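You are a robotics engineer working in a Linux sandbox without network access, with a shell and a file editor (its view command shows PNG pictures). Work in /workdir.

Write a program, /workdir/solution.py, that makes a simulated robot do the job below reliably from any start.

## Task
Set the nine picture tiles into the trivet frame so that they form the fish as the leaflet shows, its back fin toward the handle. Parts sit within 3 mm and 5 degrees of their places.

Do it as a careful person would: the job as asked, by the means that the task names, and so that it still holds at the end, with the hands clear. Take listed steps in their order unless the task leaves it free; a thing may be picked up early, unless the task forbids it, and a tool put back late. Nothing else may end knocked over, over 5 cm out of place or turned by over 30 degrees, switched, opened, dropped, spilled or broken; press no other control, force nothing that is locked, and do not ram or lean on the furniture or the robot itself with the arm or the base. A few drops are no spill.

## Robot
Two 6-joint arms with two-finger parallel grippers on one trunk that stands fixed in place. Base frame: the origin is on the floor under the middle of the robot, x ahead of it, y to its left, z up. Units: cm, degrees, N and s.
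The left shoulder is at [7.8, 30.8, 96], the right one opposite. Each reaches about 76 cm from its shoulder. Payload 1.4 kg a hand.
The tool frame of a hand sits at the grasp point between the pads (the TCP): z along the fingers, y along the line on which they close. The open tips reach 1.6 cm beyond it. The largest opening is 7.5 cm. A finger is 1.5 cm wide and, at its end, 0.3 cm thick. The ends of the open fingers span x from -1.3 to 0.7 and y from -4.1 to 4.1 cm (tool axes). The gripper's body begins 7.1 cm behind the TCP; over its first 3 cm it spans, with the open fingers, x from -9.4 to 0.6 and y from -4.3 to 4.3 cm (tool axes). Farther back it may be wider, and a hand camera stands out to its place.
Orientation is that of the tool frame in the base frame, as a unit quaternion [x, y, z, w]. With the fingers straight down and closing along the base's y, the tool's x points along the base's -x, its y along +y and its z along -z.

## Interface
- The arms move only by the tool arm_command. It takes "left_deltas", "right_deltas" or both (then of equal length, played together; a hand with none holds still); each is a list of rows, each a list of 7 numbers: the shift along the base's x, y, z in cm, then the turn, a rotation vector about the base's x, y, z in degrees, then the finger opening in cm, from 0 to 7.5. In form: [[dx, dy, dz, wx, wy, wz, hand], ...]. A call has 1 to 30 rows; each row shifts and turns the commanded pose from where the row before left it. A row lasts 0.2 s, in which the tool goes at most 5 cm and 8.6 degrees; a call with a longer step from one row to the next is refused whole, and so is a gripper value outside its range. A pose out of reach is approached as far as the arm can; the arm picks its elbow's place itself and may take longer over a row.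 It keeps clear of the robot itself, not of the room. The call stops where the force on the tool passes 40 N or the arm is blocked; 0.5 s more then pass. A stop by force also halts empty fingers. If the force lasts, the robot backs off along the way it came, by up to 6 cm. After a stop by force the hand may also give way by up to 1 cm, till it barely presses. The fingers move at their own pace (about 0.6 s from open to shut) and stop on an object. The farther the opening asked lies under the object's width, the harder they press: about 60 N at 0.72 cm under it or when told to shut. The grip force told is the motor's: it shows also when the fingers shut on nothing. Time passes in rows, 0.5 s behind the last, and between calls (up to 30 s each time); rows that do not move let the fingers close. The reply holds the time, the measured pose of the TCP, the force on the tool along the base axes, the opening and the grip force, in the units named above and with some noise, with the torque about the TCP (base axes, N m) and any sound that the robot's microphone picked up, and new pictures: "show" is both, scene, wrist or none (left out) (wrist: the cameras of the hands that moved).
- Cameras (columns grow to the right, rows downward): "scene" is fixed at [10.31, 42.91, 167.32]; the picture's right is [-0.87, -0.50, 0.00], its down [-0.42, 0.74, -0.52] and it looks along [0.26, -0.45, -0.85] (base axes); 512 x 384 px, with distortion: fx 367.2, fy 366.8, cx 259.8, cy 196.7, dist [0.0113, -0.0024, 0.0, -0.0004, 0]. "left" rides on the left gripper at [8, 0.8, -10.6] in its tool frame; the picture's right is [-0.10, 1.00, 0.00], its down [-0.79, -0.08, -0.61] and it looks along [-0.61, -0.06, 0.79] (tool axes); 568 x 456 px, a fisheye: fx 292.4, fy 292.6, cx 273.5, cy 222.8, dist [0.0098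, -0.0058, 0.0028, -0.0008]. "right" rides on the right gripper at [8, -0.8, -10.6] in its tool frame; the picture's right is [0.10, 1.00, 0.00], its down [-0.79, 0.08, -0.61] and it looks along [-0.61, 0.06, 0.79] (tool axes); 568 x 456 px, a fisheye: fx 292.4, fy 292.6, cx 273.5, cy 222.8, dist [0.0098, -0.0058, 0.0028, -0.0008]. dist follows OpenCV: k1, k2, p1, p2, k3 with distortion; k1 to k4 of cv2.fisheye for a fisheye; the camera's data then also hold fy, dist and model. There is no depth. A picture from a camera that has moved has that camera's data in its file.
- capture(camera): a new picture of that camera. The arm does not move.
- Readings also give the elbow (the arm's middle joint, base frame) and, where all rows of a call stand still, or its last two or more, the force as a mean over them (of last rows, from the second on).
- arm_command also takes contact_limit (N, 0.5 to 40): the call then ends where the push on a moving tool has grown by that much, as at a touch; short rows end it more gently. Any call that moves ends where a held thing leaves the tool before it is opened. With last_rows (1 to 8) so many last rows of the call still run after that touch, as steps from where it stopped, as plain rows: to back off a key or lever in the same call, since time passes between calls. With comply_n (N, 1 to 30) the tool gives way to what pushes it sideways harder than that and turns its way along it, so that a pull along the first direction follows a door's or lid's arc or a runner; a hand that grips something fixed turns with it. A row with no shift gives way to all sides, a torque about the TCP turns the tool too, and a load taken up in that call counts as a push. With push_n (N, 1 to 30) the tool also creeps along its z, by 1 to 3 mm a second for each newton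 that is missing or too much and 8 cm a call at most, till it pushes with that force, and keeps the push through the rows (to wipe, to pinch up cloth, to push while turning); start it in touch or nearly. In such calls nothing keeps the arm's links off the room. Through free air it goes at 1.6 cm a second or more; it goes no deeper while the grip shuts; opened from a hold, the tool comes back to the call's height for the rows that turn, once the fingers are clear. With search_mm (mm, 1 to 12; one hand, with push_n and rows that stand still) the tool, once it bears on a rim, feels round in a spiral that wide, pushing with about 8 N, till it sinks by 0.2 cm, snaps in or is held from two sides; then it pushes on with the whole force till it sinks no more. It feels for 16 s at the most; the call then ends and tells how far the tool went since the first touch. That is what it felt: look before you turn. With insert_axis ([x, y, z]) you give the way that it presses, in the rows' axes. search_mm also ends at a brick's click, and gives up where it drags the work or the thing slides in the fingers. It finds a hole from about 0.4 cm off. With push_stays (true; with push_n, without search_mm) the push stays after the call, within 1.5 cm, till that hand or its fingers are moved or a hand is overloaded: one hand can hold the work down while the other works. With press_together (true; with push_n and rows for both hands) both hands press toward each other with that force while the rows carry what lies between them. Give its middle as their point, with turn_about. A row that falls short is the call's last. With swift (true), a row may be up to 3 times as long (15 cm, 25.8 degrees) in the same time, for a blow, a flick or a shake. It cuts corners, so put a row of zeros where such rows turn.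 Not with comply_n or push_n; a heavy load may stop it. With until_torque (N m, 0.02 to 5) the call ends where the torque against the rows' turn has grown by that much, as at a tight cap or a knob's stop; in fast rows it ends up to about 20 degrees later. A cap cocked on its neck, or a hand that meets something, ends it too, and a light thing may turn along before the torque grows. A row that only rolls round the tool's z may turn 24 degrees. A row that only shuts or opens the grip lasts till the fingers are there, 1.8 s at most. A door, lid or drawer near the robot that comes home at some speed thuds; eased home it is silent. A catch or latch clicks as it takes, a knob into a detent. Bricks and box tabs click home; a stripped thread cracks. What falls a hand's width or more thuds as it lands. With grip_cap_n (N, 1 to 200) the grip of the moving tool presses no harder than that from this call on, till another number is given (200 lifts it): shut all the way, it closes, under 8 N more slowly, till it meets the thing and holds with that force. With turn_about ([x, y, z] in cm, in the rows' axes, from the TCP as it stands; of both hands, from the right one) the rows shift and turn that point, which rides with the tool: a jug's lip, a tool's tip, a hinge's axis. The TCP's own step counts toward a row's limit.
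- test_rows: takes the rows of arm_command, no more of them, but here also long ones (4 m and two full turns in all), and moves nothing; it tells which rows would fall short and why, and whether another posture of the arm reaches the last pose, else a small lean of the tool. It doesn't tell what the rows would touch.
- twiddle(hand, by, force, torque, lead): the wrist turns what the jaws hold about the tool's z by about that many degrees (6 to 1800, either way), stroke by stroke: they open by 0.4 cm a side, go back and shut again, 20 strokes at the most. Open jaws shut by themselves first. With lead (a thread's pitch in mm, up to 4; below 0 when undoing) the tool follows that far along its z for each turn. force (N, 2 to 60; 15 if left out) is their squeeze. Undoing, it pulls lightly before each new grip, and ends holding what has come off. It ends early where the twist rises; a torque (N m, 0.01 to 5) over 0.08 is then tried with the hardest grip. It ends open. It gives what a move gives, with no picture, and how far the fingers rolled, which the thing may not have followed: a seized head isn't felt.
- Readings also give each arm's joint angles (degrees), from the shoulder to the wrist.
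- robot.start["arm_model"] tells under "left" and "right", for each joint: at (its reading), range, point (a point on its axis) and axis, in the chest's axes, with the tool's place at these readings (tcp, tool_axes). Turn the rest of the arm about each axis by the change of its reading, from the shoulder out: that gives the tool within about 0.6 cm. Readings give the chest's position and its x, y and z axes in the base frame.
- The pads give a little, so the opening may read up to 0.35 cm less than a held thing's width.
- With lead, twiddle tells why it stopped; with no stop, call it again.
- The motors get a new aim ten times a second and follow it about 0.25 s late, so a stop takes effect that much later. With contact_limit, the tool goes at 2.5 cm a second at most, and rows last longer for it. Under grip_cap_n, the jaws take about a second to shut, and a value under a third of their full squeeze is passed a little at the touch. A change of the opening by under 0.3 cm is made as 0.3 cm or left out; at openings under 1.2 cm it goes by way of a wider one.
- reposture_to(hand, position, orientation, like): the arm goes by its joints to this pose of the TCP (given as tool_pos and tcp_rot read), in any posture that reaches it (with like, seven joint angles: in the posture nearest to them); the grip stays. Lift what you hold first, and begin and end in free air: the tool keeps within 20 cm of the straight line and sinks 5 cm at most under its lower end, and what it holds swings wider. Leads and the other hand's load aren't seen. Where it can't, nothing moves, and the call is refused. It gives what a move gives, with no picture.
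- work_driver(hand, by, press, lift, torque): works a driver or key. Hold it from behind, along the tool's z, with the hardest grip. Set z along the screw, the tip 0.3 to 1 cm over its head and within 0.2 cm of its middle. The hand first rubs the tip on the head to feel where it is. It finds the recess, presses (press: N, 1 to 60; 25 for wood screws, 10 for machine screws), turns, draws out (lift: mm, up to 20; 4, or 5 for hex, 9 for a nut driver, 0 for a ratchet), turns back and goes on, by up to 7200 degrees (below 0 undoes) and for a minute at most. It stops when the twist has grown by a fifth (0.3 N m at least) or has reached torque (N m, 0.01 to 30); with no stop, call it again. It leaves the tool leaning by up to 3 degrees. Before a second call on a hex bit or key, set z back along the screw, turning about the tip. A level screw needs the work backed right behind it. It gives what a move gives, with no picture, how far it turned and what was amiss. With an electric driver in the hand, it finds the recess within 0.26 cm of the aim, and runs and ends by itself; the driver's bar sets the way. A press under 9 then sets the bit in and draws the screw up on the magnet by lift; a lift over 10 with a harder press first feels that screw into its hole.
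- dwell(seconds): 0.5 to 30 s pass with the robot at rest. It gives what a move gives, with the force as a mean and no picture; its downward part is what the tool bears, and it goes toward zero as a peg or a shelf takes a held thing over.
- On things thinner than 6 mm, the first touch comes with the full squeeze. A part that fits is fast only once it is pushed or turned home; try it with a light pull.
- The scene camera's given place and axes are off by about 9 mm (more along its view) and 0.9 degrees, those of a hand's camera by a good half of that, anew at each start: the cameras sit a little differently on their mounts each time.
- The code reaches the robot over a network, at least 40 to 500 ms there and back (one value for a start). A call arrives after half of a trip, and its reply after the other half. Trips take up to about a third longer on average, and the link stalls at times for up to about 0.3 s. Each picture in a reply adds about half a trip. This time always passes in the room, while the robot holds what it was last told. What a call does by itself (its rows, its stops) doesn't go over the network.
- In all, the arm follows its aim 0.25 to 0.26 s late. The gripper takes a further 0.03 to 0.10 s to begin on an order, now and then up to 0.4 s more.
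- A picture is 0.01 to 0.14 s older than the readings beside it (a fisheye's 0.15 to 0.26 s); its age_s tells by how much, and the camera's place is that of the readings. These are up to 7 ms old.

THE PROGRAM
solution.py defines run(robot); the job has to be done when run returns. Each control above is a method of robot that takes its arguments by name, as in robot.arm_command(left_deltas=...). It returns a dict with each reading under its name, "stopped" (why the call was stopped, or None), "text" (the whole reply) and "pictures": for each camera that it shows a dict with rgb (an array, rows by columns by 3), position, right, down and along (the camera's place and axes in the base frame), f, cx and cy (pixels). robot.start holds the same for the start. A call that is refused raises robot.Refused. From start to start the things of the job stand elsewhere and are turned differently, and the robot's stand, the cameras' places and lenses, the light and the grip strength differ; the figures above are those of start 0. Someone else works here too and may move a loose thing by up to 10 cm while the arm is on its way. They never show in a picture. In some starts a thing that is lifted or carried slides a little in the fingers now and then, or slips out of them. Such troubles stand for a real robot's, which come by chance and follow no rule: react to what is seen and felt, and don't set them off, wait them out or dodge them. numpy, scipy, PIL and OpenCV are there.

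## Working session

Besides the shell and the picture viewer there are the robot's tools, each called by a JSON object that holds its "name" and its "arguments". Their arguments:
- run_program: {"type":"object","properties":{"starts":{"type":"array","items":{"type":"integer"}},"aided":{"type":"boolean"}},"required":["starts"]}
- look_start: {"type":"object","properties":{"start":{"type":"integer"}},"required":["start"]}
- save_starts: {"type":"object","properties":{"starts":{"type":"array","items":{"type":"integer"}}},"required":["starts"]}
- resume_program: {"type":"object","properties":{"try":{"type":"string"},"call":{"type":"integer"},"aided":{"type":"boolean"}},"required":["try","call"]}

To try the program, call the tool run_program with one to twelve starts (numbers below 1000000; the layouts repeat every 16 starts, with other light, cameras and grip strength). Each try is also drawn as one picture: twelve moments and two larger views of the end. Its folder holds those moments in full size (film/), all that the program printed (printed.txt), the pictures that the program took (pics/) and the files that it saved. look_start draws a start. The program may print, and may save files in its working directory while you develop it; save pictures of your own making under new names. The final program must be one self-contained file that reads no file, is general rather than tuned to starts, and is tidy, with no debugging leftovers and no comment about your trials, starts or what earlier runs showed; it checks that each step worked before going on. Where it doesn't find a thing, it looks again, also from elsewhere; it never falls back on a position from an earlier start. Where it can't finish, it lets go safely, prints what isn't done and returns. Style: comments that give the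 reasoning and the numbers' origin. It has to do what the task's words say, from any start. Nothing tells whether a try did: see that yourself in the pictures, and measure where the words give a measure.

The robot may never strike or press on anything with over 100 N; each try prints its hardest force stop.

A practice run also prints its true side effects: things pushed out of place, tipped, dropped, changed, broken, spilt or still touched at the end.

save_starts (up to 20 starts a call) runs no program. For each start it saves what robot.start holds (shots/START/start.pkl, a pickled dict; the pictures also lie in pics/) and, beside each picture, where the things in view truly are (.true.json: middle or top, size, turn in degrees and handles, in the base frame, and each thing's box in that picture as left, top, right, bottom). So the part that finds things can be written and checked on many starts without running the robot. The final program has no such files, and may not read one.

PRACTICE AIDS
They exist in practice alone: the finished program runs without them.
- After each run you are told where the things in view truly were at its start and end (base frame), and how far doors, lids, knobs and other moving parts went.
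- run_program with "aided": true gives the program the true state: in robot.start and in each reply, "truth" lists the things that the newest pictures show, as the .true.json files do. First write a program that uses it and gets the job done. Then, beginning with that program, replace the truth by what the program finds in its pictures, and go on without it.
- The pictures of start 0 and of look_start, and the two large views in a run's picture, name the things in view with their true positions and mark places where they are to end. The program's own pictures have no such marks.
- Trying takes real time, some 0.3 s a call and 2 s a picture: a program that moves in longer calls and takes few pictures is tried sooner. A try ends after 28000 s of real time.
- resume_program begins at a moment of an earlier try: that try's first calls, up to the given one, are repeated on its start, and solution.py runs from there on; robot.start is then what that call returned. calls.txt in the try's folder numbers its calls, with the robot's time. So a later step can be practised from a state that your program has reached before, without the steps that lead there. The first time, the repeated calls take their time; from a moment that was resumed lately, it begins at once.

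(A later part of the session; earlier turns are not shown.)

{"name": "run_program", "arguments": {"starts": [800,801,802,803,804,805,806,807]}}

```text
start 800: the program ran to its end; ended at 825 s after 476 calls; force stops 0; side effects: none; picture: runs/051_start800/film.png
truly, at the start (base frame, cm): teal picture tile middle [56.1, -22.5, 75.7], turned -172.0 degrees; yellow picture tile middle [54.9, 6.4, 75.7], turned -72.0 degrees; blue picture tile middle [68.8, 10.1, 75.7], turned -88.0 degrees; pink picture tile middle [41.9, -28.4, 75.7], turned 59.0 degrees; orange picture tile middle [53.8, 17.8, 75.7], turned 157.0 degrees; green picture tile middle [54.8, -41.8, 75.7], turned -77.0 degrees; purple picture tile middle [32.4, -20.7, 75.7], turned 77.0 degrees; red picture tile middle [51.0, 30.2, 75.7], turned -61.0 degrees; grey picture tile middle [45.3, -37.8, 75.7], turned 55.0 degrees; mould yoke middle [41.5, 47.0, 77.3], turned 0.0 degrees; mould yoke middle [48.0, 47.0, 77.3], turned 0.0 degrees; trivet frame middle [47.8, -8.0, 75.8], turned -90.0 degrees; clamp bar middle [34.0, 65.0, 75.8], turned -90.0 degrees; plaster mould half middle [57.1, 47.0, 80.2], turned 90.0 degrees; leaflet middle [75.5, -19.2, 88.3], turned -83.0 degrees
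truly, at the end (base frame, cm): teal picture tile middle [51.2, -2.8, 76.7], turned -90.0 degrees; yellow picture tile middle [51.2, -8.1, 76.7], turned -90.0 degrees; blue picture tile middle [51.2, -13.2, 76.7], turned -91.0 degrees; pink picture tile middle [46.0, -2.7, 76.7], turned -90.0 degrees; orange picture tile middle [46.0, -8.0, 76.7], turned -90.0 degrees; green picture tile middle [46.0, -13.2, 76.7], turned -90.0 degrees; purple picture tile middle [40.8, -2.8, 76.7], turned -90.0 degrees; red picture tile middle [40.8, -8.0, 76.7], turned -90.0 degrees; grey picture tile middle [40.8, -13.3, 76.7], turned -90.0 degrees; mould yoke middle [41.5, 47.0, 77.3], turned 0.0 degrees; clamp bar middle [34.0, 65.0, 75.8], turned -90.0 degrees; mould yoke middle [48.0, 47.0, 77.3], turned 0.0 degrees; plaster mould half middle [57.1, 47.0, 80.2], turned 90.0 degrees
truly, parts that move: spares box back clip turns from 0 (shut) to 120 (open) degrees: 0 at the start, 0 to 0 on the way, 0 at the end
All nine tiles are seated.

start 801: the program ran to its end; ended at 520 s after 396 calls; force stops 0; side effects: none; picture: runs/051_start801/film.png
truly, at the start (base frame, cm): teal picture tile middle [39.3, -37.0, 75.7], turned 119.0 degrees; yellow picture tile middle [50.4, 12.3, 75.7], turned -48.0 degrees; blue picture tile middle [47.7, 21.2, 75.7], turned -1.0 degrees; pink picture tile middle [51.8, -17.2, 75.7], turned 75.0 degrees; orange picture tile middle [35.1, 20.4, 75.7], turned 173.0 degrees; green picture tile middle [49.6, -29.6, 75.7], turned -78.0 degrees; purple picture tile middle [43.3, -18.0, 75.7], turned -15.0 degrees; red picture tile middle [33.1, 10.7, 75.7], turned 81.0 degrees; grey picture tile middle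 [34.3, -28.4, 75.7], turned -124.0 degrees; trivet frame middle [42.8, -3.0, 75.8], turned -90.0 degrees; leaflet middle [70.1, -11.5, 88.3], turned -98.0 degrees
truly, at the end (base frame, cm): teal picture tile middle [46.2, 2.2, 76.7], turned -89.0 degrees; yellow picture tile middle [46.2, -3.0, 76.7], turned -89.0 degrees; blue picture tile middle [46.1, -8.2, 76.7], turned -90.0 degrees; pink picture tile middle [41.0, 2.2, 76.7], turned -90.0 degrees; orange picture tile middle [41.0, -3.0, 76.7], turned -90.0 degrees; green picture tile middle [41.0, -8.2, 76.7], turned -90.0 degrees; purple picture tile middle [35.8, 2.2, 76.7], turned -90.0 degrees; red picture tile middle [35.8, -3.0, 76.7], turned -90.0 degrees; grey picture tile middle [35.8, -8.2, 76.7], turned -90.0 degrees
truly, parts that move: spares box back clip turns from 0 (shut) to 120 (open) degrees: 0 at the start, 0 to 0 on the way, 0 at the end
All nine tiles are seated.

start 802: the program ran to its end; ended at 836 s after 636 calls; force stops 0; side effects: none; picture: runs/051_start802/film.png
truly, at the start (base frame, cm): teal picture tile middle [36.4, -32.8, 75.7], turned -48.0 degrees; yellow picture tile middle [65.5, 15.7, 75.7], turned -31.0 degrees; blue picture tile middle [51.2, 10.5, 75.7], turned -151.0 degrees; pink picture tile middle [44.9, -23.4, 75.7], turned 65.0 degrees; orange picture tile middle [40.5, 15.9, 75.7], turned 45.0 degrees; green picture tile middle [56.6, -23.0, 75.7], turned 79.0 degrees; purple picture tile middle [32.1, -7.3, 75.7], turned 159.0 degrees; red picture tile middle [56.2, 31.1, 75.7], turned 50.0 degrees; grey picture tile middle [53.6, -37.9, 75.7], turned -87.0 degrees; mould yoke middle [41.5, 47.0, 77.3], turned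 0.0 degrees; mould yoke middle [48.0, 47.0, 77.3], turned 0.0 degrees; clamp bar middle [34.0, 65.0, 75.8], turned -90.0 degrees; plaster mould half middle [57.1, 47.0, 80.2], turned 90.0 degrees
truly, at the end (base frame, cm): teal picture tile middle [51.2, -2.8, 76.7], turned -90.0 degrees; yellow picture tile middle [51.3, -8.0, 76.7], turned -90.0 degrees; blue picture tile middle [51.2, -13.2, 76.7], turned -90.0 degrees; pink picture tile middle [46.0, -2.8, 76.7], turned -90.0 degrees; orange picture tile middle [46.0, -8.0, 76.7], turned -90.0 degrees; green picture tile middle [46.0, -13.2, 76.7], turned -90.0 degrees; purple picture tile middle [40.8, -2.8, 76.7], turned -90.0 degrees; red picture tile middle [40.9, -8.0, 76.7], turned -90.0 degrees; grey picture tile middle [40.8, -13.2, 76.7], turned -90.0 degrees; mould yoke middle [48.0, 47.0, 77.3], turned 0.0 degrees; plaster mould half middle [57.1, 47.0, 80.2], turned 90.0 degrees
truly, parts that move: spares box back clip turns from 0 (shut) to 120 (open) degrees: 0 at the start, 0 to 0 on the way, 0 at the end
Setting the yellow tile: the right hand was stopped: stopped in row 2 (right hand): the held thing left the tool; the commanded pose is now the measured one.
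Setting the orange tile: the right hand was stopped: out of reach.
Setting the orange tile: the right hand was stopped: stopped in row 12 (right hand): the arm was blocked; the commanded pose is now the measured one.
Setting the orange tile: the right hand was stopped: something is in its way.
Setting the orange tile: the right hand was stopped: something is in its way.
Setting the orange tile: the right hand was stopped: something is in its way.
Setting the green tile: the right hand was stopped: something is in its way.
Setting the green tile: the right hand was stopped: something is in its way.
Setting the green tile: the right hand was stopped: something is in its way.
Setting the green tile: the right hand was stopped: something is in its way.
Setting the green tile: the right hand was stopped: something is in its way.
Setting the green tile: the right hand was stopped: stopped in row 11 (right hand): the arm was blocked; the commanded pose is now the measured one.
Setting the green tile: the right hand was stopped: something is in its way.
All nine tiles are seated.

start 803: the program ran to its end; ended at 466 s after 399 calls; force stops 0; side effects: none; picture: runs/051_start803/film.png
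truly, at the start (base frame, cm): teal picture tile middle [49.1, -27.2, 75.7], turned -137.0 degrees; yellow picture tile middle [66.0, 21.4, 75.7], turned 89.0 degrees; blue picture tile middle [41.2, 12.4, 75.7], turned -163.0 degrees; pink picture tile middle [48.7, -37.7, 75.7], turned 93.0 degrees; orange picture tile middle [44.0, 34.7, 75.7], turned -46.0 degrees; green picture tile middle [57.8, -31.4, 75.7], turned -16.0 degrees; purple picture tile middle [35.2, -22.1, 75.7], turned 138.0 degrees; red picture tile middle [35.7, 27.1, 75.7], turned -98.0 degrees; grey picture tile middle [31.5, -8.3, 75.7], turned 87.0 degrees; trivet frame middle [47.8, -3.0, 75.8], turned -90.0 degrees; leaflet middle [73.5, -12.5, 88.3], turned -92.0 degrees
truly, at the end (base frame, cm): teal picture tile middle [51.2, 2.2, 76.7], turned -91.0 degrees; yellow picture tile middle [51.2, -3.0, 76.7], turned -90.0 degrees; blue picture tile middle [51.1, -8.2, 76.7], turned -90.0 degrees; pink picture tile middle [46.0, 2.2, 76.7], turned -90.0 degrees; orange picture tile middle [46.0, -3.0, 76.7], turned -90.0 degrees; green picture tile middle [46.0, -8.2, 76.7], turned -90.0 degrees; purple picture tile middle [40.8, 2.2, 76.7], turned -90.0 degrees; red picture tile middle [40.8, -2.9, 76.7], turned -90.0 degrees; grey picture tile middle [40.8, -8.1, 76.7], turned -90.0 degrees; mould yoke middle [41.5, 52.0, 77.3], turned 0.0 degrees; mould yoke middle [48.0, 52.0, 77.3], turned 0.0 degrees; plaster mould half middle [57.1, 52.0, 80.2], turned 90.0 degrees
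truly, parts that move: spares box back clip turns from 0 (shut) to 120 (open) degrees: 0 at the start, 0 to 0 on the way, 0 at the end
All nine tiles are seated.

start 804: the program ran to its end; ended at 515 s after 412 calls; force stops 0; side effects: none; picture: runs/051_start804/film.png
truly, at the start (base frame, cm): teal picture tile middle [51.1, -17.2, 75.7], turned 0.0 degrees; yellow picture tile middle [47.8, 31.3, 75.7], turned -24.0 degrees; blue picture tile middle [21.8, 27.1, 75.7], turned -44.0 degrees; pink picture tile middle [34.2, -17.0, 75.7], turned -106.0 degrees; orange picture tile middle [36.9, 27.7, 75.7], turned -170.0 degrees; green picture tile middle [46.3, -6.1, 75.7], turned 82.0 degrees; purple picture tile middle [23.5, -10.2, 75.7], turned -98.0 degrees; red picture tile middle [43.3, 39.5, 75.7], turned -161.0 degrees; grey picture tile middle [31.6, -2.8, 75.7], turned -9.0 degrees; trivet frame middle [37.8, 12.0, 75.8], turned -90.0 degrees; leaflet middle [63.6, 12.3, 88.3], turned -87.0 degrees; spares box back clip middle [66.9, 47.0, 83.6], turned to 0.0 degrees (shut 0.0, open 120.0)
truly, at the end (base frame, cm): teal picture tile middle [41.2, 17.2, 76.7], turned -90.0 degrees; yellow picture tile middle [41.2, 12.0, 76.7], turned -90.0 degrees; blue picture tile middle [41.2, 6.8, 76.7], turned -89.0 degrees; pink picture tile middle [36.0, 17.2, 76.7], turned -90.0 degrees; orange picture tile middle [35.9, 12.0, 76.7], turned -90.0 degrees; green picture tile middle [36.0, 6.8, 76.7], turned -90.0 degrees; purple picture tile middle [30.8, 17.2, 76.7], turned -90.0 degrees; red picture tile middle [30.8, 12.0, 76.7], turned -90.0 degrees; grey picture tile middle [30.8, 6.9, 76.7], turned -90.0 degrees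; trivet frame middle [37.8, 12.0, 75.8], turned -90.0 degrees; clamp bar middle [24.0, 85.0, 75.8], turned -90.0 degrees
truly, parts that move: spares box back clip turns from 0 (shut) to 120 (open) degrees: 0 at the start, 0 to 0 on the way, 0 at the end
All nine tiles are seated.

start 805: the program ran to its end; ended at 575 s after 490 calls; force stops 0; side effects: none; picture: runs/051_start805/film.png
truly, at the start (base frame, cm): teal picture tile middle [59.1, -26.3, 75.7], turned -43.0 degrees; yellow picture tile middle [56.1, 25.7, 75.7], turned -36.0 degrees; blue picture tile middle [44.4, 34.9, 75.7], turned -32.0 degrees; pink picture tile middle [38.8, -14.6, 75.7], turned 150.0 degrees; orange picture tile middle [31.1, 9.0, 75.7], turned -83.0 degrees; green picture tile middle [58.3, -18.0, 75.7], turned 112.0 degrees; purple picture tile middle [32.6, -4.3, 75.7], turned -88.0 degrees; red picture tile middle [48.0, 21.5, 75.7], turned 90.0 degrees; grey picture tile middle [44.5, -32.8, 75.7], turned -103.0 degrees; trivet frame middle [47.8, 2.0, 75.8], turned -90.0 degrees
truly, at the end (base frame, cm): teal picture tile middle [51.2, 7.2, 76.7], turned -90.0 degrees; yellow picture tile middle [51.2, 2.0, 76.7], turned -90.0 degrees; blue picture tile middle [51.2, -3.2, 76.7], turned -90.0 degrees; pink picture tile middle [46.0, 7.2, 76.7], turned -90.0 degrees; orange picture tile middle [46.0, 2.0, 76.7], turned -90.0 degrees; green picture tile middle [46.0, -3.2, 76.7], turned -90.0 degrees; purple picture tile middle [40.7, 7.3, 76.7], turned -90.0 degrees; red picture tile middle [40.9, 2.0, 76.7], turned -90.0 degrees; grey picture tile middle [40.9, -3.1, 76.7], turned -90.0 degrees; mould yoke middle [41.5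, 57.0, 77.3], turned 0.0 degrees; mould yoke middle [48.0, 57.0, 77.3], turned 0.0 degrees; plaster mould half middle [57.1, 57.0, 80.2], turned 90.0 degrees
truly, parts that move: spares box back clip turns from 0 (shut) to 120 (open) degrees: 0 at the start, 0 to 0 on the way, 0 at the end
Setting the green tile: the right hand was stopped: stopped in row 11 (right hand): the held thing left the tool; the commanded pose is now the measured one.
Setting the red tile: the left hand was stopped: stopped in row 5 (left hand): the held thing left the tool; the commanded pose is now the measured one.
All nine tiles are seated.

start 806: the program ran to its end; ended at 723 s after 474 calls; force stops 0; side effects: none; picture: runs/051_start806/film.png
truly, at the start (base frame, cm): teal picture tile middle [39.9, -24.2, 75.7], turned -74.0 degrees; yellow picture tile middle [59.4, 24.7, 75.7], turned 61.0 degrees; blue picture tile middle [50.3, 25.7, 75.7], turned -171.0 degrees; pink picture tile middle [40.0, -14.6, 75.7], turned 58.0 degrees; orange picture tile middle [44.0, 17.9, 75.7], turned 29.0 degrees; green picture tile middle [61.1, -21.7, 75.7], turned 33.0 degrees; purple picture tile middle [32.2, -14.1, 75.7], turned -13.0 degrees; red picture tile middle [43.2, 32.3, 75.7], turned 81.0 degrees; grey picture tile middle [38.3, -33.6, 75.7], turned -101.0 degrees; trivet frame middle [47.8, 2.0, 75.8], turned -90.0 degrees
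truly, at the end (base frame, cm): teal picture tile middle [51.2, 7.3, 76.7], turned -90.0 degrees; yellow picture tile middle [51.1, 2.1, 76.7], turned -90.0 degrees; blue picture tile middle [51.2, -3.1, 76.7], turned -90.0 degrees; pink picture tile middle [45.9, 7.3, 76.7], turned -90.0 degrees; orange picture tile middle [45.9, 2.0, 76.7], turned -90.0 degrees; green picture tile middle [46.0, -3.2, 76.7], turned -90.0 degrees; purple picture tile middle [40.7, 7.3, 76.7], turned -90.0 degrees; red picture tile middle [40.8, 2.0, 76.7], turned -90.0 degrees; grey picture tile middle [40.8, -3.2, 76.7], turned -90.0 degrees; plaster mould half middle [57.1, 57.0, 80.2], turned 90.0 degrees
truly, parts that move: spares box back clip turns from 0 (shut) to 120 (open) degrees: 0 at the start, 0 to 0 on the way, 0 at the end
Setting the grey tile: the right hand was stopped: stopped in row 5 (right hand): the held thing left the tool; the commanded pose is now the measured one.
All nine tiles are seated.

start 807: the program ran to its end; ended at 537 s after 457 calls; force stops 0; side effects: none; picture: runs/051_start807/film.png
truly, at the start (base frame, cm): teal picture tile middle [44.1, -41.5, 75.7], turned 89.0 degrees; yellow picture tile middle [56.9, 8.3, 75.7], turned -117.0 degrees; blue picture tile middle [43.0, 29.1, 75.7], turned -1.0 degrees; pink picture tile middle [32.7, -13.9, 75.7], turned -71.0 degrees; orange picture tile middle [35.9, 14.5, 75.7], turned 87.0 degrees; green picture tile middle [54.7, -28.8, 75.7], turned 68.0 degrees; purple picture tile middle [36.4, 7.0, 75.7], turned 150.0 degrees; red picture tile middle [45.9, 13.1, 75.7], turned -134.0 degrees; grey picture tile middle [42.7, -26.9, 75.7], turned 104.0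 degrees; trivet frame middle [47.8, -8.0, 75.8], turned -90.0 degrees; mould yoke middle [41.5, 47.0, 77.3], turned 0.0 degrees; mould yoke middle [48.0, 47.0, 77.3], turned 0.0 degrees
truly, at the end (base frame, cm): teal picture tile middle [51.2, -2.8, 76.7], turned -90.0 degrees; yellow picture tile middle [51.2, -8.0, 76.7], turned -90.0 degrees; blue picture tile middle [51.2, -13.2, 76.7], turned -90.0 degrees; pink picture tile middle [46.1, -2.8, 76.7], turned -90.0 degrees; orange picture tile middle [46.0, -8.0, 76.7], turned -90.0 degrees; green picture tile middle [46.0, -13.2, 76.7], turned -89.0 degrees; purple picture tile middle [40.8, -2.8, 76.7], turned -90.0 degrees; red picture tile middle [40.8, -8.0, 76.7], turned -90.0 degrees; grey picture tile middle [40.8, -13.1, 76.7], turned -90.0 degrees; mould yoke middle [41.5, 47.0, 77.3], turned 0.0 degrees; clamp bar middle [34.0, 65.0, 75.8], turned -90.0 degrees; mould yoke middle [48.0, 47.0, 77.3], turned 0.0 degrees; plaster mould half middle [57.1, 47.0, 80.2], turned 90.0 degrees
truly, parts that move: spares box back clip turns from 0 (shut) to 120 (open) degrees: 0 at the start, 0 to 0 on the way, 0 at the end
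All nine tiles are seated.
```

```bash
cd /workdir && export OMP_NUM_THREADS=1 OPENBLAS_NUM_THREADS=1; cat t43.py; ls runs/051_start802 runs/051_start802/film; ls runs/051_start802/pics | wc -l; ls runs/051_start802/pics | head; sed -n 1,3p runs/051_start802/calls.txt; cat runs/051_start802/printed.txt
```

```text
import glob,cv2,json,sys,numpy as np
d=sys.argv[1]
fs=sorted(glob.glob(d+'/pics/*.png'),key=lambda f:int(f.split('/')[-1].split('_')[0]))[3:]
caps=[int(l.split()[0]) for l in open(d+'/calls.txt') if 'capture' in l]
D=dict(zip(caps,fs))
if len(sys.argv)==2: print(' | '.join(f"{n}{f.split('_')[-1][0]} "+','.join('%.0f'%v for v in json.load(open(f[:-3]+'json'))['position']) for n,f in D.items()))
else:
    ims=[]
    for n in map(int,sys.argv[2:]):
        im=cv2.imread(D[n])[20:380,70:490].copy(); cv2.putText(im,str(n),(5,20),0,0.7,(0,0,255),2); ims.append(im)
    while len(ims)%3: ims.append(0*ims[0])
    cv2.imwrite('pics/m.png',np.vstack([np.hstack(ims[i:i+3]) for i in range(0,len(ims),3)]))
runs/051_start802:
calls.txt
film
film.png
pics
printed.txt
solution.py

runs/051_start802/film:
00_0s.png
01_45s.png
02_67s.png
03_106s.png
04_141s.png
05_197s.png
06_250s.png
07_349s.png
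08_431s.png
09_609s.png
10_719s.png
11_836s.png
240
000_left.json
000_left.png
000_right.json
000_right.png
000_scene.json
000_scene.png
006_left.json
006_left.png
009_left.json
009_left.png
1 1.2 s arm_command
2 2.4 s arm_command
3 4.2 s arm_command
Setting the yellow tile: the right hand was stopped: stopped in row 2 (right hand): the held thing left the tool; the commanded pose is now the measured one.
Setting the orange tile: the right hand was stopped: out of reach.
Setting the orange tile: the right hand was stopped: stopped in row 12 (right hand): the arm was blocked; the commanded pose is now the measured one.
Setting the orange tile: the right hand was stopped: something is in its way.
Setting the orange tile: the right hand was stopped: something is in its way.
Setting the orange tile: the right hand was stopped: something is in its way.
Setting the green tile: the right hand was stopped: something is in its way.
Setting the green tile: the right hand was stopped: something is in its way.
Setting the green tile: the right hand was stopped: something is in its way.
Setting the green tile: the right hand was stopped: something is in its way.
Setting the green tile: the right hand was stopped: something is in its way.
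Setting the green tile: the right hand was stopped: stopped in row 11 (right hand): the arm was blocked; the commanded pose is now the measured one.
Setting the green tile: the right hand was stopped: something is in its way.
All nine tiles are seated.
```

View /workdir/runs/051_start802/film.png

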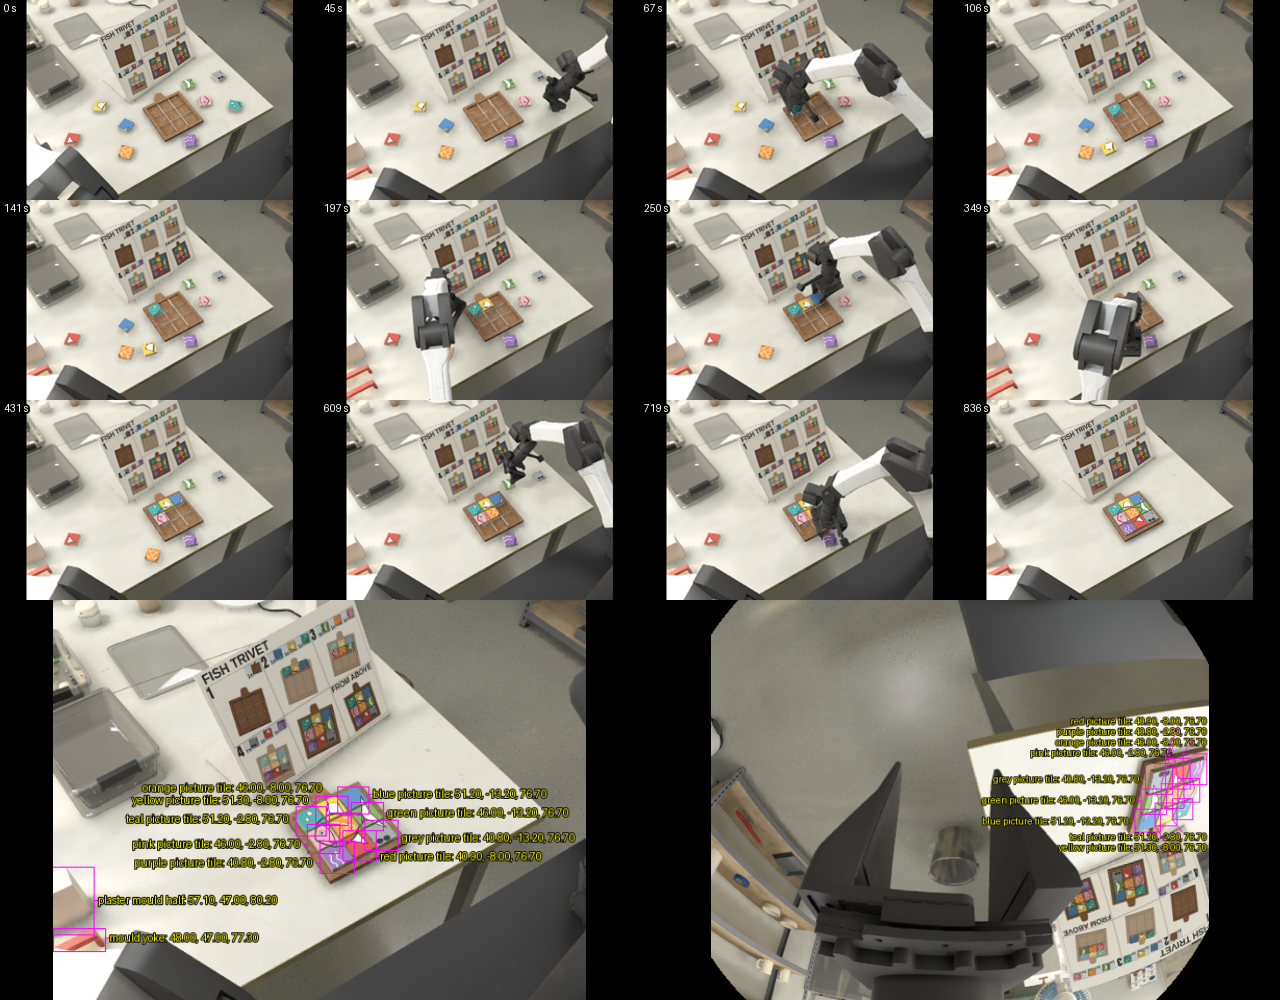

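```bash
cd /workdir && export OMP_NUM_THREADS=1 OPENBLAS_NUM_THREADS=1; python t43.py runs/051_start802; echo; awk '{printf "%s:%s%s ", $1, $2, substr($4,1,1)}' runs/051_start802/calls.txt | cut -c2600-6200; cat src/dev.py; cat brief.py
```

```text
5l 19,28,109 | 8l 27,27,105 | 11l 27,19,102 | 15r 19,-28,109 | 18r 27,-27,104 | 21r 27,-19,102 | 25r 28,-41,89 | 29r 28,-41,86 | 33r 28,-41,84 | 40r 40,-4,89 | 45r 40,-4,87 | 53r 40,-4,86 | 61r 40,-4,86 | 65r 41,-4,88 | 69l 55,23,85 | 72l 55,23,83 | 76l 55,23,81 | 88r 39,-5,89 | 92r 39,-5,87 | 96r 39,-5,85 | 105l 30,17,102 | 109r 36,-5,90 | 112r 37,-5,87 | 116r 37,-4,85 | 122r 40,-9,90 | 126r 41,-9,88 | 131r 41,-9,88 | 139r 41,-9,87 | 147r 41,-9,87 | 151r 41,-9,89 | 155l 48,19,90 | 159l 48,20,88 | 163l 48,20,86 | 175r 46,0,92 | 179r 46,1,89 | 183r 46,1,88 | 190r 53,-6,91 | 194r 52,-6,90 | 199r 52,-6,89 | 206r 52,-6,89 | 210r 52,-6,91 | 213r 43,-31,93 | 217r 43,-31,90 | 221r 43,-31,88 | 232r 35,-25,91 | 236r 35,-25,88 | 239r 35,-25,86 | 245r 37,-4,91 | 248r 37,-4,90 | 255r 37,-4,88 | 259r 37,-4,90 | 264l 37,21,93 | 269l 36,22,90 | 273l 37,22,88 | 286r 44,1,90 | 290r 44,2,88 | 295r 44,2,86 | 301r 48,-18,92 | 305r 48,-17,92 | 311r 48,-16,91 | 316r 48,-16,91 | 325r 49,-15,91 | 345l 28,13,102 | 352l 28,18,102 | 359l 28,17,102 | 362l 41,10,92 | 365l 41,11,90 | 370l 41,11,88 | 383r 30,-2,92 | 386r 30,-1,90 | 391r 31,-1,88 | 397r 38,-9,92 | 400r 38,-9,91 | 405r 38,-9,90 | 409r 38,-9,91 | 413r 46,-21,89 | 419r 40,-22,97 | 425r 39,-22,97 | 429r 55,-36,85 | 436r 40,-24,98 | 441r 55,-36,84 | 452r 33,-24,97 | 458r 40,-22,97 | 463r 55,-36,84 | 469r 56,-36,83 | 476r 56,-36,81 | 488r 58,-30,92 | 492r 59,-29,89 | 496r 59,-29,87 | 503r 48,-21,93 | 508r 48,-22,92 | 516r 48,-22,90 | 520r 48,-22,92 | 523r 26,-6,92 | 527r 25,-6,89 | 531r 25,-6,88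 | 537r 43,-12,92 | 540r 42,-13,91 | 547r 43,-13,90 | 553r 43,-13,90 | 557r 43,-13,91 | 561l 47,23,89 | 564l 47,23,87 | 568l 47,23,85 | 574l 44,3,90 | 578l 43,2,88 | 586l 43,2,88 | 590l 43,2,89 | 596r 45,-39,91 | 599r 44,-38,88 | 603r 44,-39,86 | 609r 31,-14,91 | 613r 31,-14,89 | 620r 32,-14,88 | 628r 32,-14,88 | 632r 32,-14,90 | 635r 30,-15,97

:312.4c 256:314.1a 257:314.9a 258:316.0d 259:316.0c 260:321.9a 261:325.7a 262:328.7a 263:329.8d 264:329.8c 265:331.3a 266:332.1a 267:333.1d 268:334.2d 269:334.2c 270:335.6a 271:336.3a 272:337.4d 273:337.4c 274:339.3a 275:340.2a 276:341.0a 277:343.7a 278:346.0a 279:346.8a 280:348.0a 281:348.9a 282:353.1a 283:358.3a 284:359.4d 285:360.4d 286:360.5c 287:362.0a 288:362.8a 289:363.8d 290:363.9c 291:365.2a 292:366.0a 293:366.7a 294:367.8d 295:367.8c 296:369.7a 297:370.6a 298:371.4a 299:373.6a 300:374.6d 301:374.7c 302:376.2a 303:376.9a 304:378.0d 305:378.1c 306:379.6a 307:380.3a 308:381.1a 309:381.9a 310:382.9d 311:383.0c 312:384.2a 313:384.9a 314:385.7a 315:386.8d 316:386.8c 317:388.0a 318:389.0a 319:390.1a 320:391.0a 321:391.8a 322:392.7a 323:393.8d 324:394.9d 325:394.9c 326:396.7a 327:397.9a 328:398.6a 329:399.4a 330:400.4a 331:403.9a 332:405.3a 333:407.7a 334:408.4a 335:409.3a 336:410.4a 337:412.8a 338:413.7a 339:414.8a 340:415.7a 341:416.5a 342:420.7a 343:423.9a 344:424.9d 345:425.0c 346:430.9a 347:434.9a 348:435.7a 349:439.9a 350:442.9a 351:444.0d 352:444.1c 353:455.5a 354:459.9a 355:460.7a 356:464.9a 357:467.8a 358:468.9d 359:468.9c 360:479.8a 361:480.9d 362:480.9c 363:482.4a 364:483.5d 365:483.6c 366:485.0a 367:485.8a 368:486.6a 369:487.6d 370:487.7c 371:489.4a 372:490.4a 373:491.2a 374:496.8a 375:498.9a 376:499.7a 377:500.9a 378:501.8a 379:505.0a 380:509.0a 381:510.1d 382:511.1d 383:511.2c 384:513.3a 385:514.3d 386:514.4c 387:515.6a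 388:516.4a 389:517.2a 390:518.2d 391:518.3c 392:520.1a 393:521.1a 394:521.8a 395:524.0a 396:525.0d 397:525.1c 398:526.6a 399:527.6d 400:527.7c 401:529.3a 402:530.1a 403:530.9a 404:531.9d 405:532.0c 406:533.6a 407:534.4a 408:535.4d 409:535.5c 410:546.0a 411:547.8a 412:548.8d 413:548.9c 414:550.6a 415:551.3a 416:552.1a 417:553.5a 418:554.5d 419:554.6c 420:563.2a 421:563.9a 422:565.3a 423:566.4d 424:567.4d 425:567.5c 426:577.6a 427:578.7d 428:579.7d 429:579.8c 430:581.4a 431:582.5a 432:583.3a 433:584.1a 434:586.9a 435:587.9d 436:588.0c 437:604.3a 438:605.4d 439:606.5d 440:607.5d 441:607.6c 442:609.4a 443:610.7a 444:611.5a 445:612.3a 446:613.0a 447:613.8a 448:617.1a 449:618.1a 450:619.1d 451:620.2d 452:620.2c 453:631.7a 454:632.5a 455:633.7a 456:634.7d 457:635.8d 458:635.8c 459:647.5a 460:648.5d 461:649.6d 462:650.6d 463:650.7c 464:652.5a 465:653.7a 466:654.6a 467:655.4a 468:656.5d 469:656.5c 470:657.7a 471:658.5a 472:659.3a 473:660.0a 474:660.8a 475:661.9d 476:661.9c 477:663.2a 478:664.2a 479:665.0a 480:669.1a 481:671.5a 482:672.3a 483:673.4a 484:674.2a 485:675.0a 486:681.4a 487:682.4d 488:682.5c 489:684.2a 490:684.9a 491:686.0d 492:686.0c 493:687.3a 494:688.1a 495:689.1d 496:689.2c 497:691.0a 498:692.0a 499:692.8a 500:694.1a 501:695.2d 502:696.2d 503:696.3c 504:697.9a 505:698.7a 506:699.5a 507:700.5d 508:700.6c 509:702.0a 510:702.8a 511:703.6a 512:704.4a 513:705.2a 514:706.0a 515:707.0d 516:707.1c 517:708.6a 518:709.4a 519:710.5d 520:710.5c 521:714.3a 522:715.3d 523:715.4c 524:717.1a 525:717.9a 526:718.9d 527:719.0c 528:720.2a 529:721.0a 530:722.0d 531:722.1c 532:723.9a 533:724.8a 534:725.6a 535:729.0a 536:730.0d 537:730.1c 538:731.9a 539:733.0d 540:733.0c 541:734.6a 542:735.3a 543:736.1a 544:736.9a 545:737.6a 546:738.7d 547:738.8c 548:740.1a 549:740.9a 550:741.7a 551:742.4a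 552:743.5d 553:743.5c 554:745.6a 555:746.5a 556:747.6d 557:747.6c 558:752.2a 559:755.2a 560:756.2d 561:756.3c 562:757.8a 563:758.8d 564:758.9c 565:760.1a 566:760.9a 567:762.0d 568:762.0c 569:763.8a 570:764.8a 571:765.5a 572:769.9a 573:771.0d 574:771.0c 575:772.7a 576:773.5a 577:774.5d 578:774.6c 579:775.8a 580:776.6a 581:777.4a 582:778

import pickle, time, traceback
LOG = []
def note(kind, name='', **data):
    LOG.append(dict(kind=kind, name=name, **data))
class Spy:
    def __init__(s, robot):
        s.robot, s.start, s.Refused, s.n = robot, robot.start, robot.Refused, 0
        s.keep('start', {}, robot.start)
    def keep(s, call, args, r):
        e = {k: v for k, v in r.items() if k != 'pictures'}
        e['pictures'] = {c: {k: v for k, v in p.items() if k != 'rgb'} for c, p in r.get('pictures', {}).items()}
        LOG.append(dict(kind='call', call=call, args=args, reply=e, n=s.n, cpu=time.process_time()))
    def __getattr__(s, call):
        def f(**args):
            r = getattr(s.robot, call)(**args); s.n += 1; s.keep(call, args, r); return r
        return f
_run = run
def run(robot):
    try: _run(Spy(robot))
    except Exception: print(traceback.format_exc()[-700:])
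    finally: pickle.dump(LOG, open('log.pkl', 'wb'))
# the story of a run: plans, grips, placements, with the truth of the present tile
from rl import *
import sys
R=Run(sys.argv[1]); a,b=(int(sys.argv[2]),int(sys.argv[3])) if len(sys.argv)>3 else (0,9999)
n=0; cur=None; last=None
def P(m): return None if m is None else np.r_[m[:3,3],yaw_of(m),tilt_of(m)].round(1)
for e in R.L:
    if e['kind']=='call':
        n=e['n']
        if a<=n<=b and e['reply'].get('stopped'): print(n,'STOP',e['reply']['stopped'][:80])
        continue
    if not a<=n<=b: continue
    k=e['kind']
    if k=='plan': cur=e['name']; print(n,'plan',cur,e['hand'],e['way'],P(e['spot']))
    elif k in('dropped',): print(n,k,e['name'])
    elif k=='nudge': print(n,k,e['name'],e['hand'],e['way'],P(e['edge']),round(e['out'],2))
    elif k=='placed': print(n,k,e['name'],e['offset'],e['sits'],e['why'])
    elif k=='frame' and e['fit'] is None: print(n,'no frame',e['agree'],e['found'])
    elif k=='tile' and e['name']==cur and (e['tile'] is None or difference(e['tile'],e['expected'])>1 or e['match']<0.6):
        t=R.truth(n,cur); print(n,'  tile',cur,round(e['match'],2),P(e['tile']),'true',t and (t['centre'],t['yaw']+90,t['tilt']))
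```

```bash
cd /workdir && ./build.sh && cat rl.py && cat src/p1b_kin.py
```

```text
1716 solution.py
# run-log helpers
import glob, pickle, json
for _f in sorted(glob.glob('/workdir/src/p[1-5]*.py')): exec(compile(open(_f).read(),_f,'exec'))
np.set_printoptions(precision=2, suppress=True, linewidth=220)
def note(*a, **k): pass
def cam(p): return pose(Rotation.from_matrix(np.column_stack([p['right'],p['down'],p['along']])).as_matrix(),p['position'])
def toolread(r,h): return pose(Rotation.from_quat(r[h+'_tcp_rot']).as_matrix(),r[h+'_tool_pos'])
def wrap(a): return (a+180)%360-180
class Run:
    def __init__(s, d):
        s.d = d; s.L = pickle.load(open(d + '/log.pkl', 'rb'))
        s.files = [f for f in sorted(glob.glob(d + '/pics/*.png'), key=lambda f: int(f.split('/')[-1].split('_')[0])) if not f.split('/')[-1].startswith('000')]
        s.caps = {}; rd = {}; k = 0; s.offsets = s.mounts = None
        for i, e in enumerate(s.L):
            if e['kind'] == 'calibrated': s.offsets, s.mounts = e['offsets'], e['mounts']
            if e['kind'] == 'call':
                rd = {**rd, **e['reply']}
                if e['call'] == 'capture':
                    h = e['args']['camera']; notes = []
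                    for x in s.L[i+1:]:
                        if x['kind'] == 'call': break
                        notes.append(x)
                    s.caps[e['n']] = dict(hand=h, file=s.files[k] if k < len(s.files) else None, pic=e['reply']['pictures'][h], rd=rd, notes=notes, truth=e['reply'].get('truth')); k += 1
    def tool(s, n):
        c = s.caps[n]; return shifted_joints(c['hand'], toolread(c['rd'], c['hand']), s.offsets[c['hand']])
    def view(s, n):
        c = s.caps[n]; p = dict(c['pic']); p['rgb'] = cv2.imread(c['file'])[..., ::-1]
        return View(p, s.tool(n), s.mounts[c['hand']], c['rd'][c['hand']+'_opening'])
    def note(s, n, kind):
        return next((x for x in s.caps[n]['notes'] if x['kind'] == kind), None)
    def truth(s, n, name):
        return next((t for t in s.caps[n]['truth'] or [] if name in t['name']), None)
def canvas(view, z=2): return cv2.resize(np.clip(view.rgb * view.white, 0, 255).astype(np.uint8)[..., ::-1], None, fx=z, fy=z, interpolation=cv2.INTER_CUBIC).copy()
def dots(im, px, col, z=2, r=1):
    for p in px: cv2.circle(im, tuple(np.round((np.asarray(p) + 0.5) * z * 16 - 8).astype(int)), r * 16, col, -1, cv2.LINE_AA, 4)
# ------------------------------------------------------------------------- arm kinematics
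# The arms' measures, as robot.start["arm_model"] gives them. The joints are: swivel, shoulder,
# elbow, wrist pitch, wrist yaw and roll. The swivel's axis stands at (6, +-30), the shoulder
# 2 cm out from it and 96 cm high.
SIDES = {'left': 1, 'right': -1}
SHOULDER_OUT, UPPER_ARM, FOREARM, WRIST = 2.0, 26.4, 25.23, 7.37
FOREARM_BEND = np.radians(13.76)
WRIST_TO_TCP = np.array([4.35, 0, 16.7])
JOINT_LOW = np.array([-173, -88, 2, -88, -88, -118])
JOINT_HIGH = np.array([173, 118, 175, 88, 88, 118])
# How far a joint's reading is usually off; together that is the 2 to 6 degrees told for the hand.
JOINT_DOUBT = np.array([1.3, 0.7, 0.6, 2.0, 1.7, 3.0])


def arm_base(hand):
    return np.array([6.0, 30.0 * SIDES[hand], 96.0])


def joints_of(hand, tools):
    """The joint angles (degrees) for poses, and how many cm the arm could still stretch."""
    wrist = tools[..., :3, 3] - tools[..., :3, :3] @ WRIST_TO_TCP - arm_base(hand)
    swivel = np.arctan2(wrist[..., 1], wrist[..., 0])
    c, s = np.cos(swivel), np.sin(swivel)
    # The tool's x and z: outward in the arm's plane, to its side, and up.
    x, z = [(c * tools[..., 0, k] + s * tools[..., 1, k], c * tools[..., 1, k] - s * tools[..., 0, k],
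             tools[..., 2, k]) for k in (0, 2)]
    pitch, side = np.arctan2(z[0], -z[2]), np.arcsin(np.clip(z[1], -1, 1))
    roll = np.arctan2(-x[1], -(x[0] * np.cos(pitch) + x[2] * np.sin(pitch)) * np.cos(side))
    out = np.hypot(wrist[..., 0], wrist[..., 1]) - SHOULDER_OUT - WRIST * np.sin(pitch)
    up = wrist[..., 2] + WRIST * np.cos(pitch)
    spare = UPPER_ARM + FOREARM - np.hypot(out, up)
    span = np.clip(np.hypot(out, up), UPPER_ARM - FOREARM + 0.01, UPPER_ARM + FOREARM - 0.01)
    shoulder = (np.arctan2(out, up)
                - np.arccos((UPPER_ARM ** 2 + span ** 2 - FOREARM ** 2) / (2 * UPPER_ARM * span)))
    elbow = (FOREARM_BEND
             + np.arccos((span ** 2 - UPPER_ARM ** 2 - FOREARM ** 2) / (2 * UPPER_ARM * FOREARM)))
    joints = [swivel, shoulder, elbow, np.pi - pitch - shoulder - elbow, side, roll]
    return np.degrees(np.stack(joints, -1)), spare


def tool_of(hand, joints):
    """The pose for joint angles."""
    swivel, shoulder, elbow, bend, side, roll = np.radians(joints)
    pitch, forearm = np.pi - shoulder - elbow - bend, shoulder + elbow - FOREARM_BEND
    out = SHOULDER_OUT + UPPER_ARM * np.sin(shoulder) + FOREARM * np.sin(forearm) + WRIST * np.sin(pitch)
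    up = UPPER_ARM * np.cos(shoulder) + FOREARM * np.cos(forearm) - WRIST * np.cos(pitch)
    z = np.array([np.sin(pitch) * np.cos(side), np.sin(side), -np.cos(pitch) * np.cos(side)])
    ahead = np.array([np.cos(pitch), 0, np.sin(pitch)])
    x = -np.cos(roll) * ahead - np.sin(roll) * np.cross(ahead, z)
    axes = np.column_stack([x, np.cross(z, x), z])
    return level(*arm_base(hand), np.degrees(swivel)) @ pose(axes, (out, 0, up) + axes @ WRIST_TO_TCP)


def shifted_joints(hand, tool, offsets):
    """The pose that results when each joint is turned a little further."""
    return tool_of(hand, joints_of(hand, tool)[0] + offsets)


def fit_joint_offsets(sightings, start):
    """How far each joint truly stands from its reading, and where the frame then lies.

    A sighting is (hand, the tool's pose as read, the frame's pose in the tool's axes, its
    covariance). All of them must show one and the same frame, lying level on the table.
    """
    # Joints are off by a degree or two; sag and play add about 2 mm and 0.3 degrees to a sighting.
    unexplained = np.diag(np.square([0.2, 0.2, 0.2, 0.3, 0.3, 0.3]))
    scales = [inv(np.linalg.cholesky(covariance + unexplained)) for *_, covariance in sightings]

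    def unpack(x):
        return dict(zip(SIDES, x[3:].reshape(2, 6))), level(x[0], x[1], TABLE, x[2])

    def errors(x):
        offsets, frame = unpack(x)
        return np.concatenate([x[3:] / np.tile(JOINT_DOUBT, 2)] + [
            scale @ to_vector(inv(frame) @ shifted_joints(hand, read, offsets[hand]) @ seen)
            for (hand, read, seen, _), scale in zip(sightings, scales)])

    return unpack(least_squares(errors, np.r_[start[:2, 3], yaw_of(start), np.zeros(12)],
                                loss='soft_l1', f_scale=2.0).x)
```

{"name": "run_program", "arguments": {"starts": [802], "aided": true}}

```text
start 802: the program ran to its end; ended at 560 s after 487 calls; force stops 0; side effects: none; picture: runs/052_start802/film.png
truly, at the start (base frame, cm): teal picture tile middle [36.4, -32.8, 75.7], turned -48.0 degrees; yellow picture tile middle [65.5, 15.7, 75.7], turned -31.0 degrees; blue picture tile middle [51.2, 10.5, 75.7], turned -151.0 degrees; pink picture tile middle [44.9, -23.4, 75.7], turned 65.0 degrees; orange picture tile middle [40.5, 15.9, 75.7], turned 45.0 degrees; green picture tile middle [56.6, -23.0, 75.7], turned 79.0 degrees; purple picture tile middle [32.1, -7.3, 75.7], turned 159.0 degrees; red picture tile middle [56.2, 31.1, 75.7], turned 50.0 degrees; grey picture tile middle [53.6, -37.9, 75.7], turned -87.0 degrees; mould yoke middle [41.5, 47.0, 77.3], turned 0.0 degrees; mould yoke middle [48.0, 47.0, 77.3], turned 0.0 degrees; clamp bar middle [34.0, 65.0, 75.8], turned -90.0 degrees; plaster mould half middle [57.1, 47.0, 80.2], turned 90.0 degrees
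truly, at the end (base frame, cm): teal picture tile middle [51.2, -2.8, 76.7], turned -90.0 degrees; yellow picture tile middle [51.2, -8.0, 76.7], turned -90.0 degrees; blue picture tile middle [51.1, -13.2, 76.7], turned -90.0 degrees; pink picture tile middle [46.1, -2.8, 76.7], turned -90.0 degrees; orange picture tile middle [46.0, -8.0, 76.7], turned -90.0 degrees; green picture tile middle [46.0, -13.2, 76.7], turned -90.0 degrees; purple picture tile middle [40.8, -2.7, 76.7], turned -90.0 degrees; red picture tile middle [40.9, -7.9, 76.7], turned -90.0 degrees; grey picture tile middle [40.8, -13.2, 76.7], turned -90.0 degrees; mould yoke middle [48.0, 47.0, 77.3], turned 0.0 degrees; plaster mould half middle [57.1, 47.0, 80.2], turned 90.0 degrees
truly, parts that move: spares box back clip turns from 0 (shut) to 120 (open) degrees: 0 at the start, 0 to 0 on the way, 0 at the end
All nine tiles are seated.
```

```bash
cd /workdir && cp v/final_051.py solution.py && export OMP_NUM_THREADS=1 OPENBLAS_NUM_THREADS=1; python t43.py runs/051_start802 295 301 305 311 316 325 345 352 359; cat runs/051_start802/pics/$(ls runs/051_start802/pics | grep json | sed -n 60p)
```

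```text
{"position": [44.18, 1.53, 86.23], "right": [-0.4907, -0.864, 0.1128], "down": [-0.5409, 0.4035, 0.7379], "along": [-0.683, 0.3011, -0.6653], "f": 292.4, "cx": 273.5, "cy": 222.8, "fy": 292.6, "dist": [0.0098, -0.0058, 0.0028, -0.0008], "model": "fisheye", "age_s": 0.227}
```

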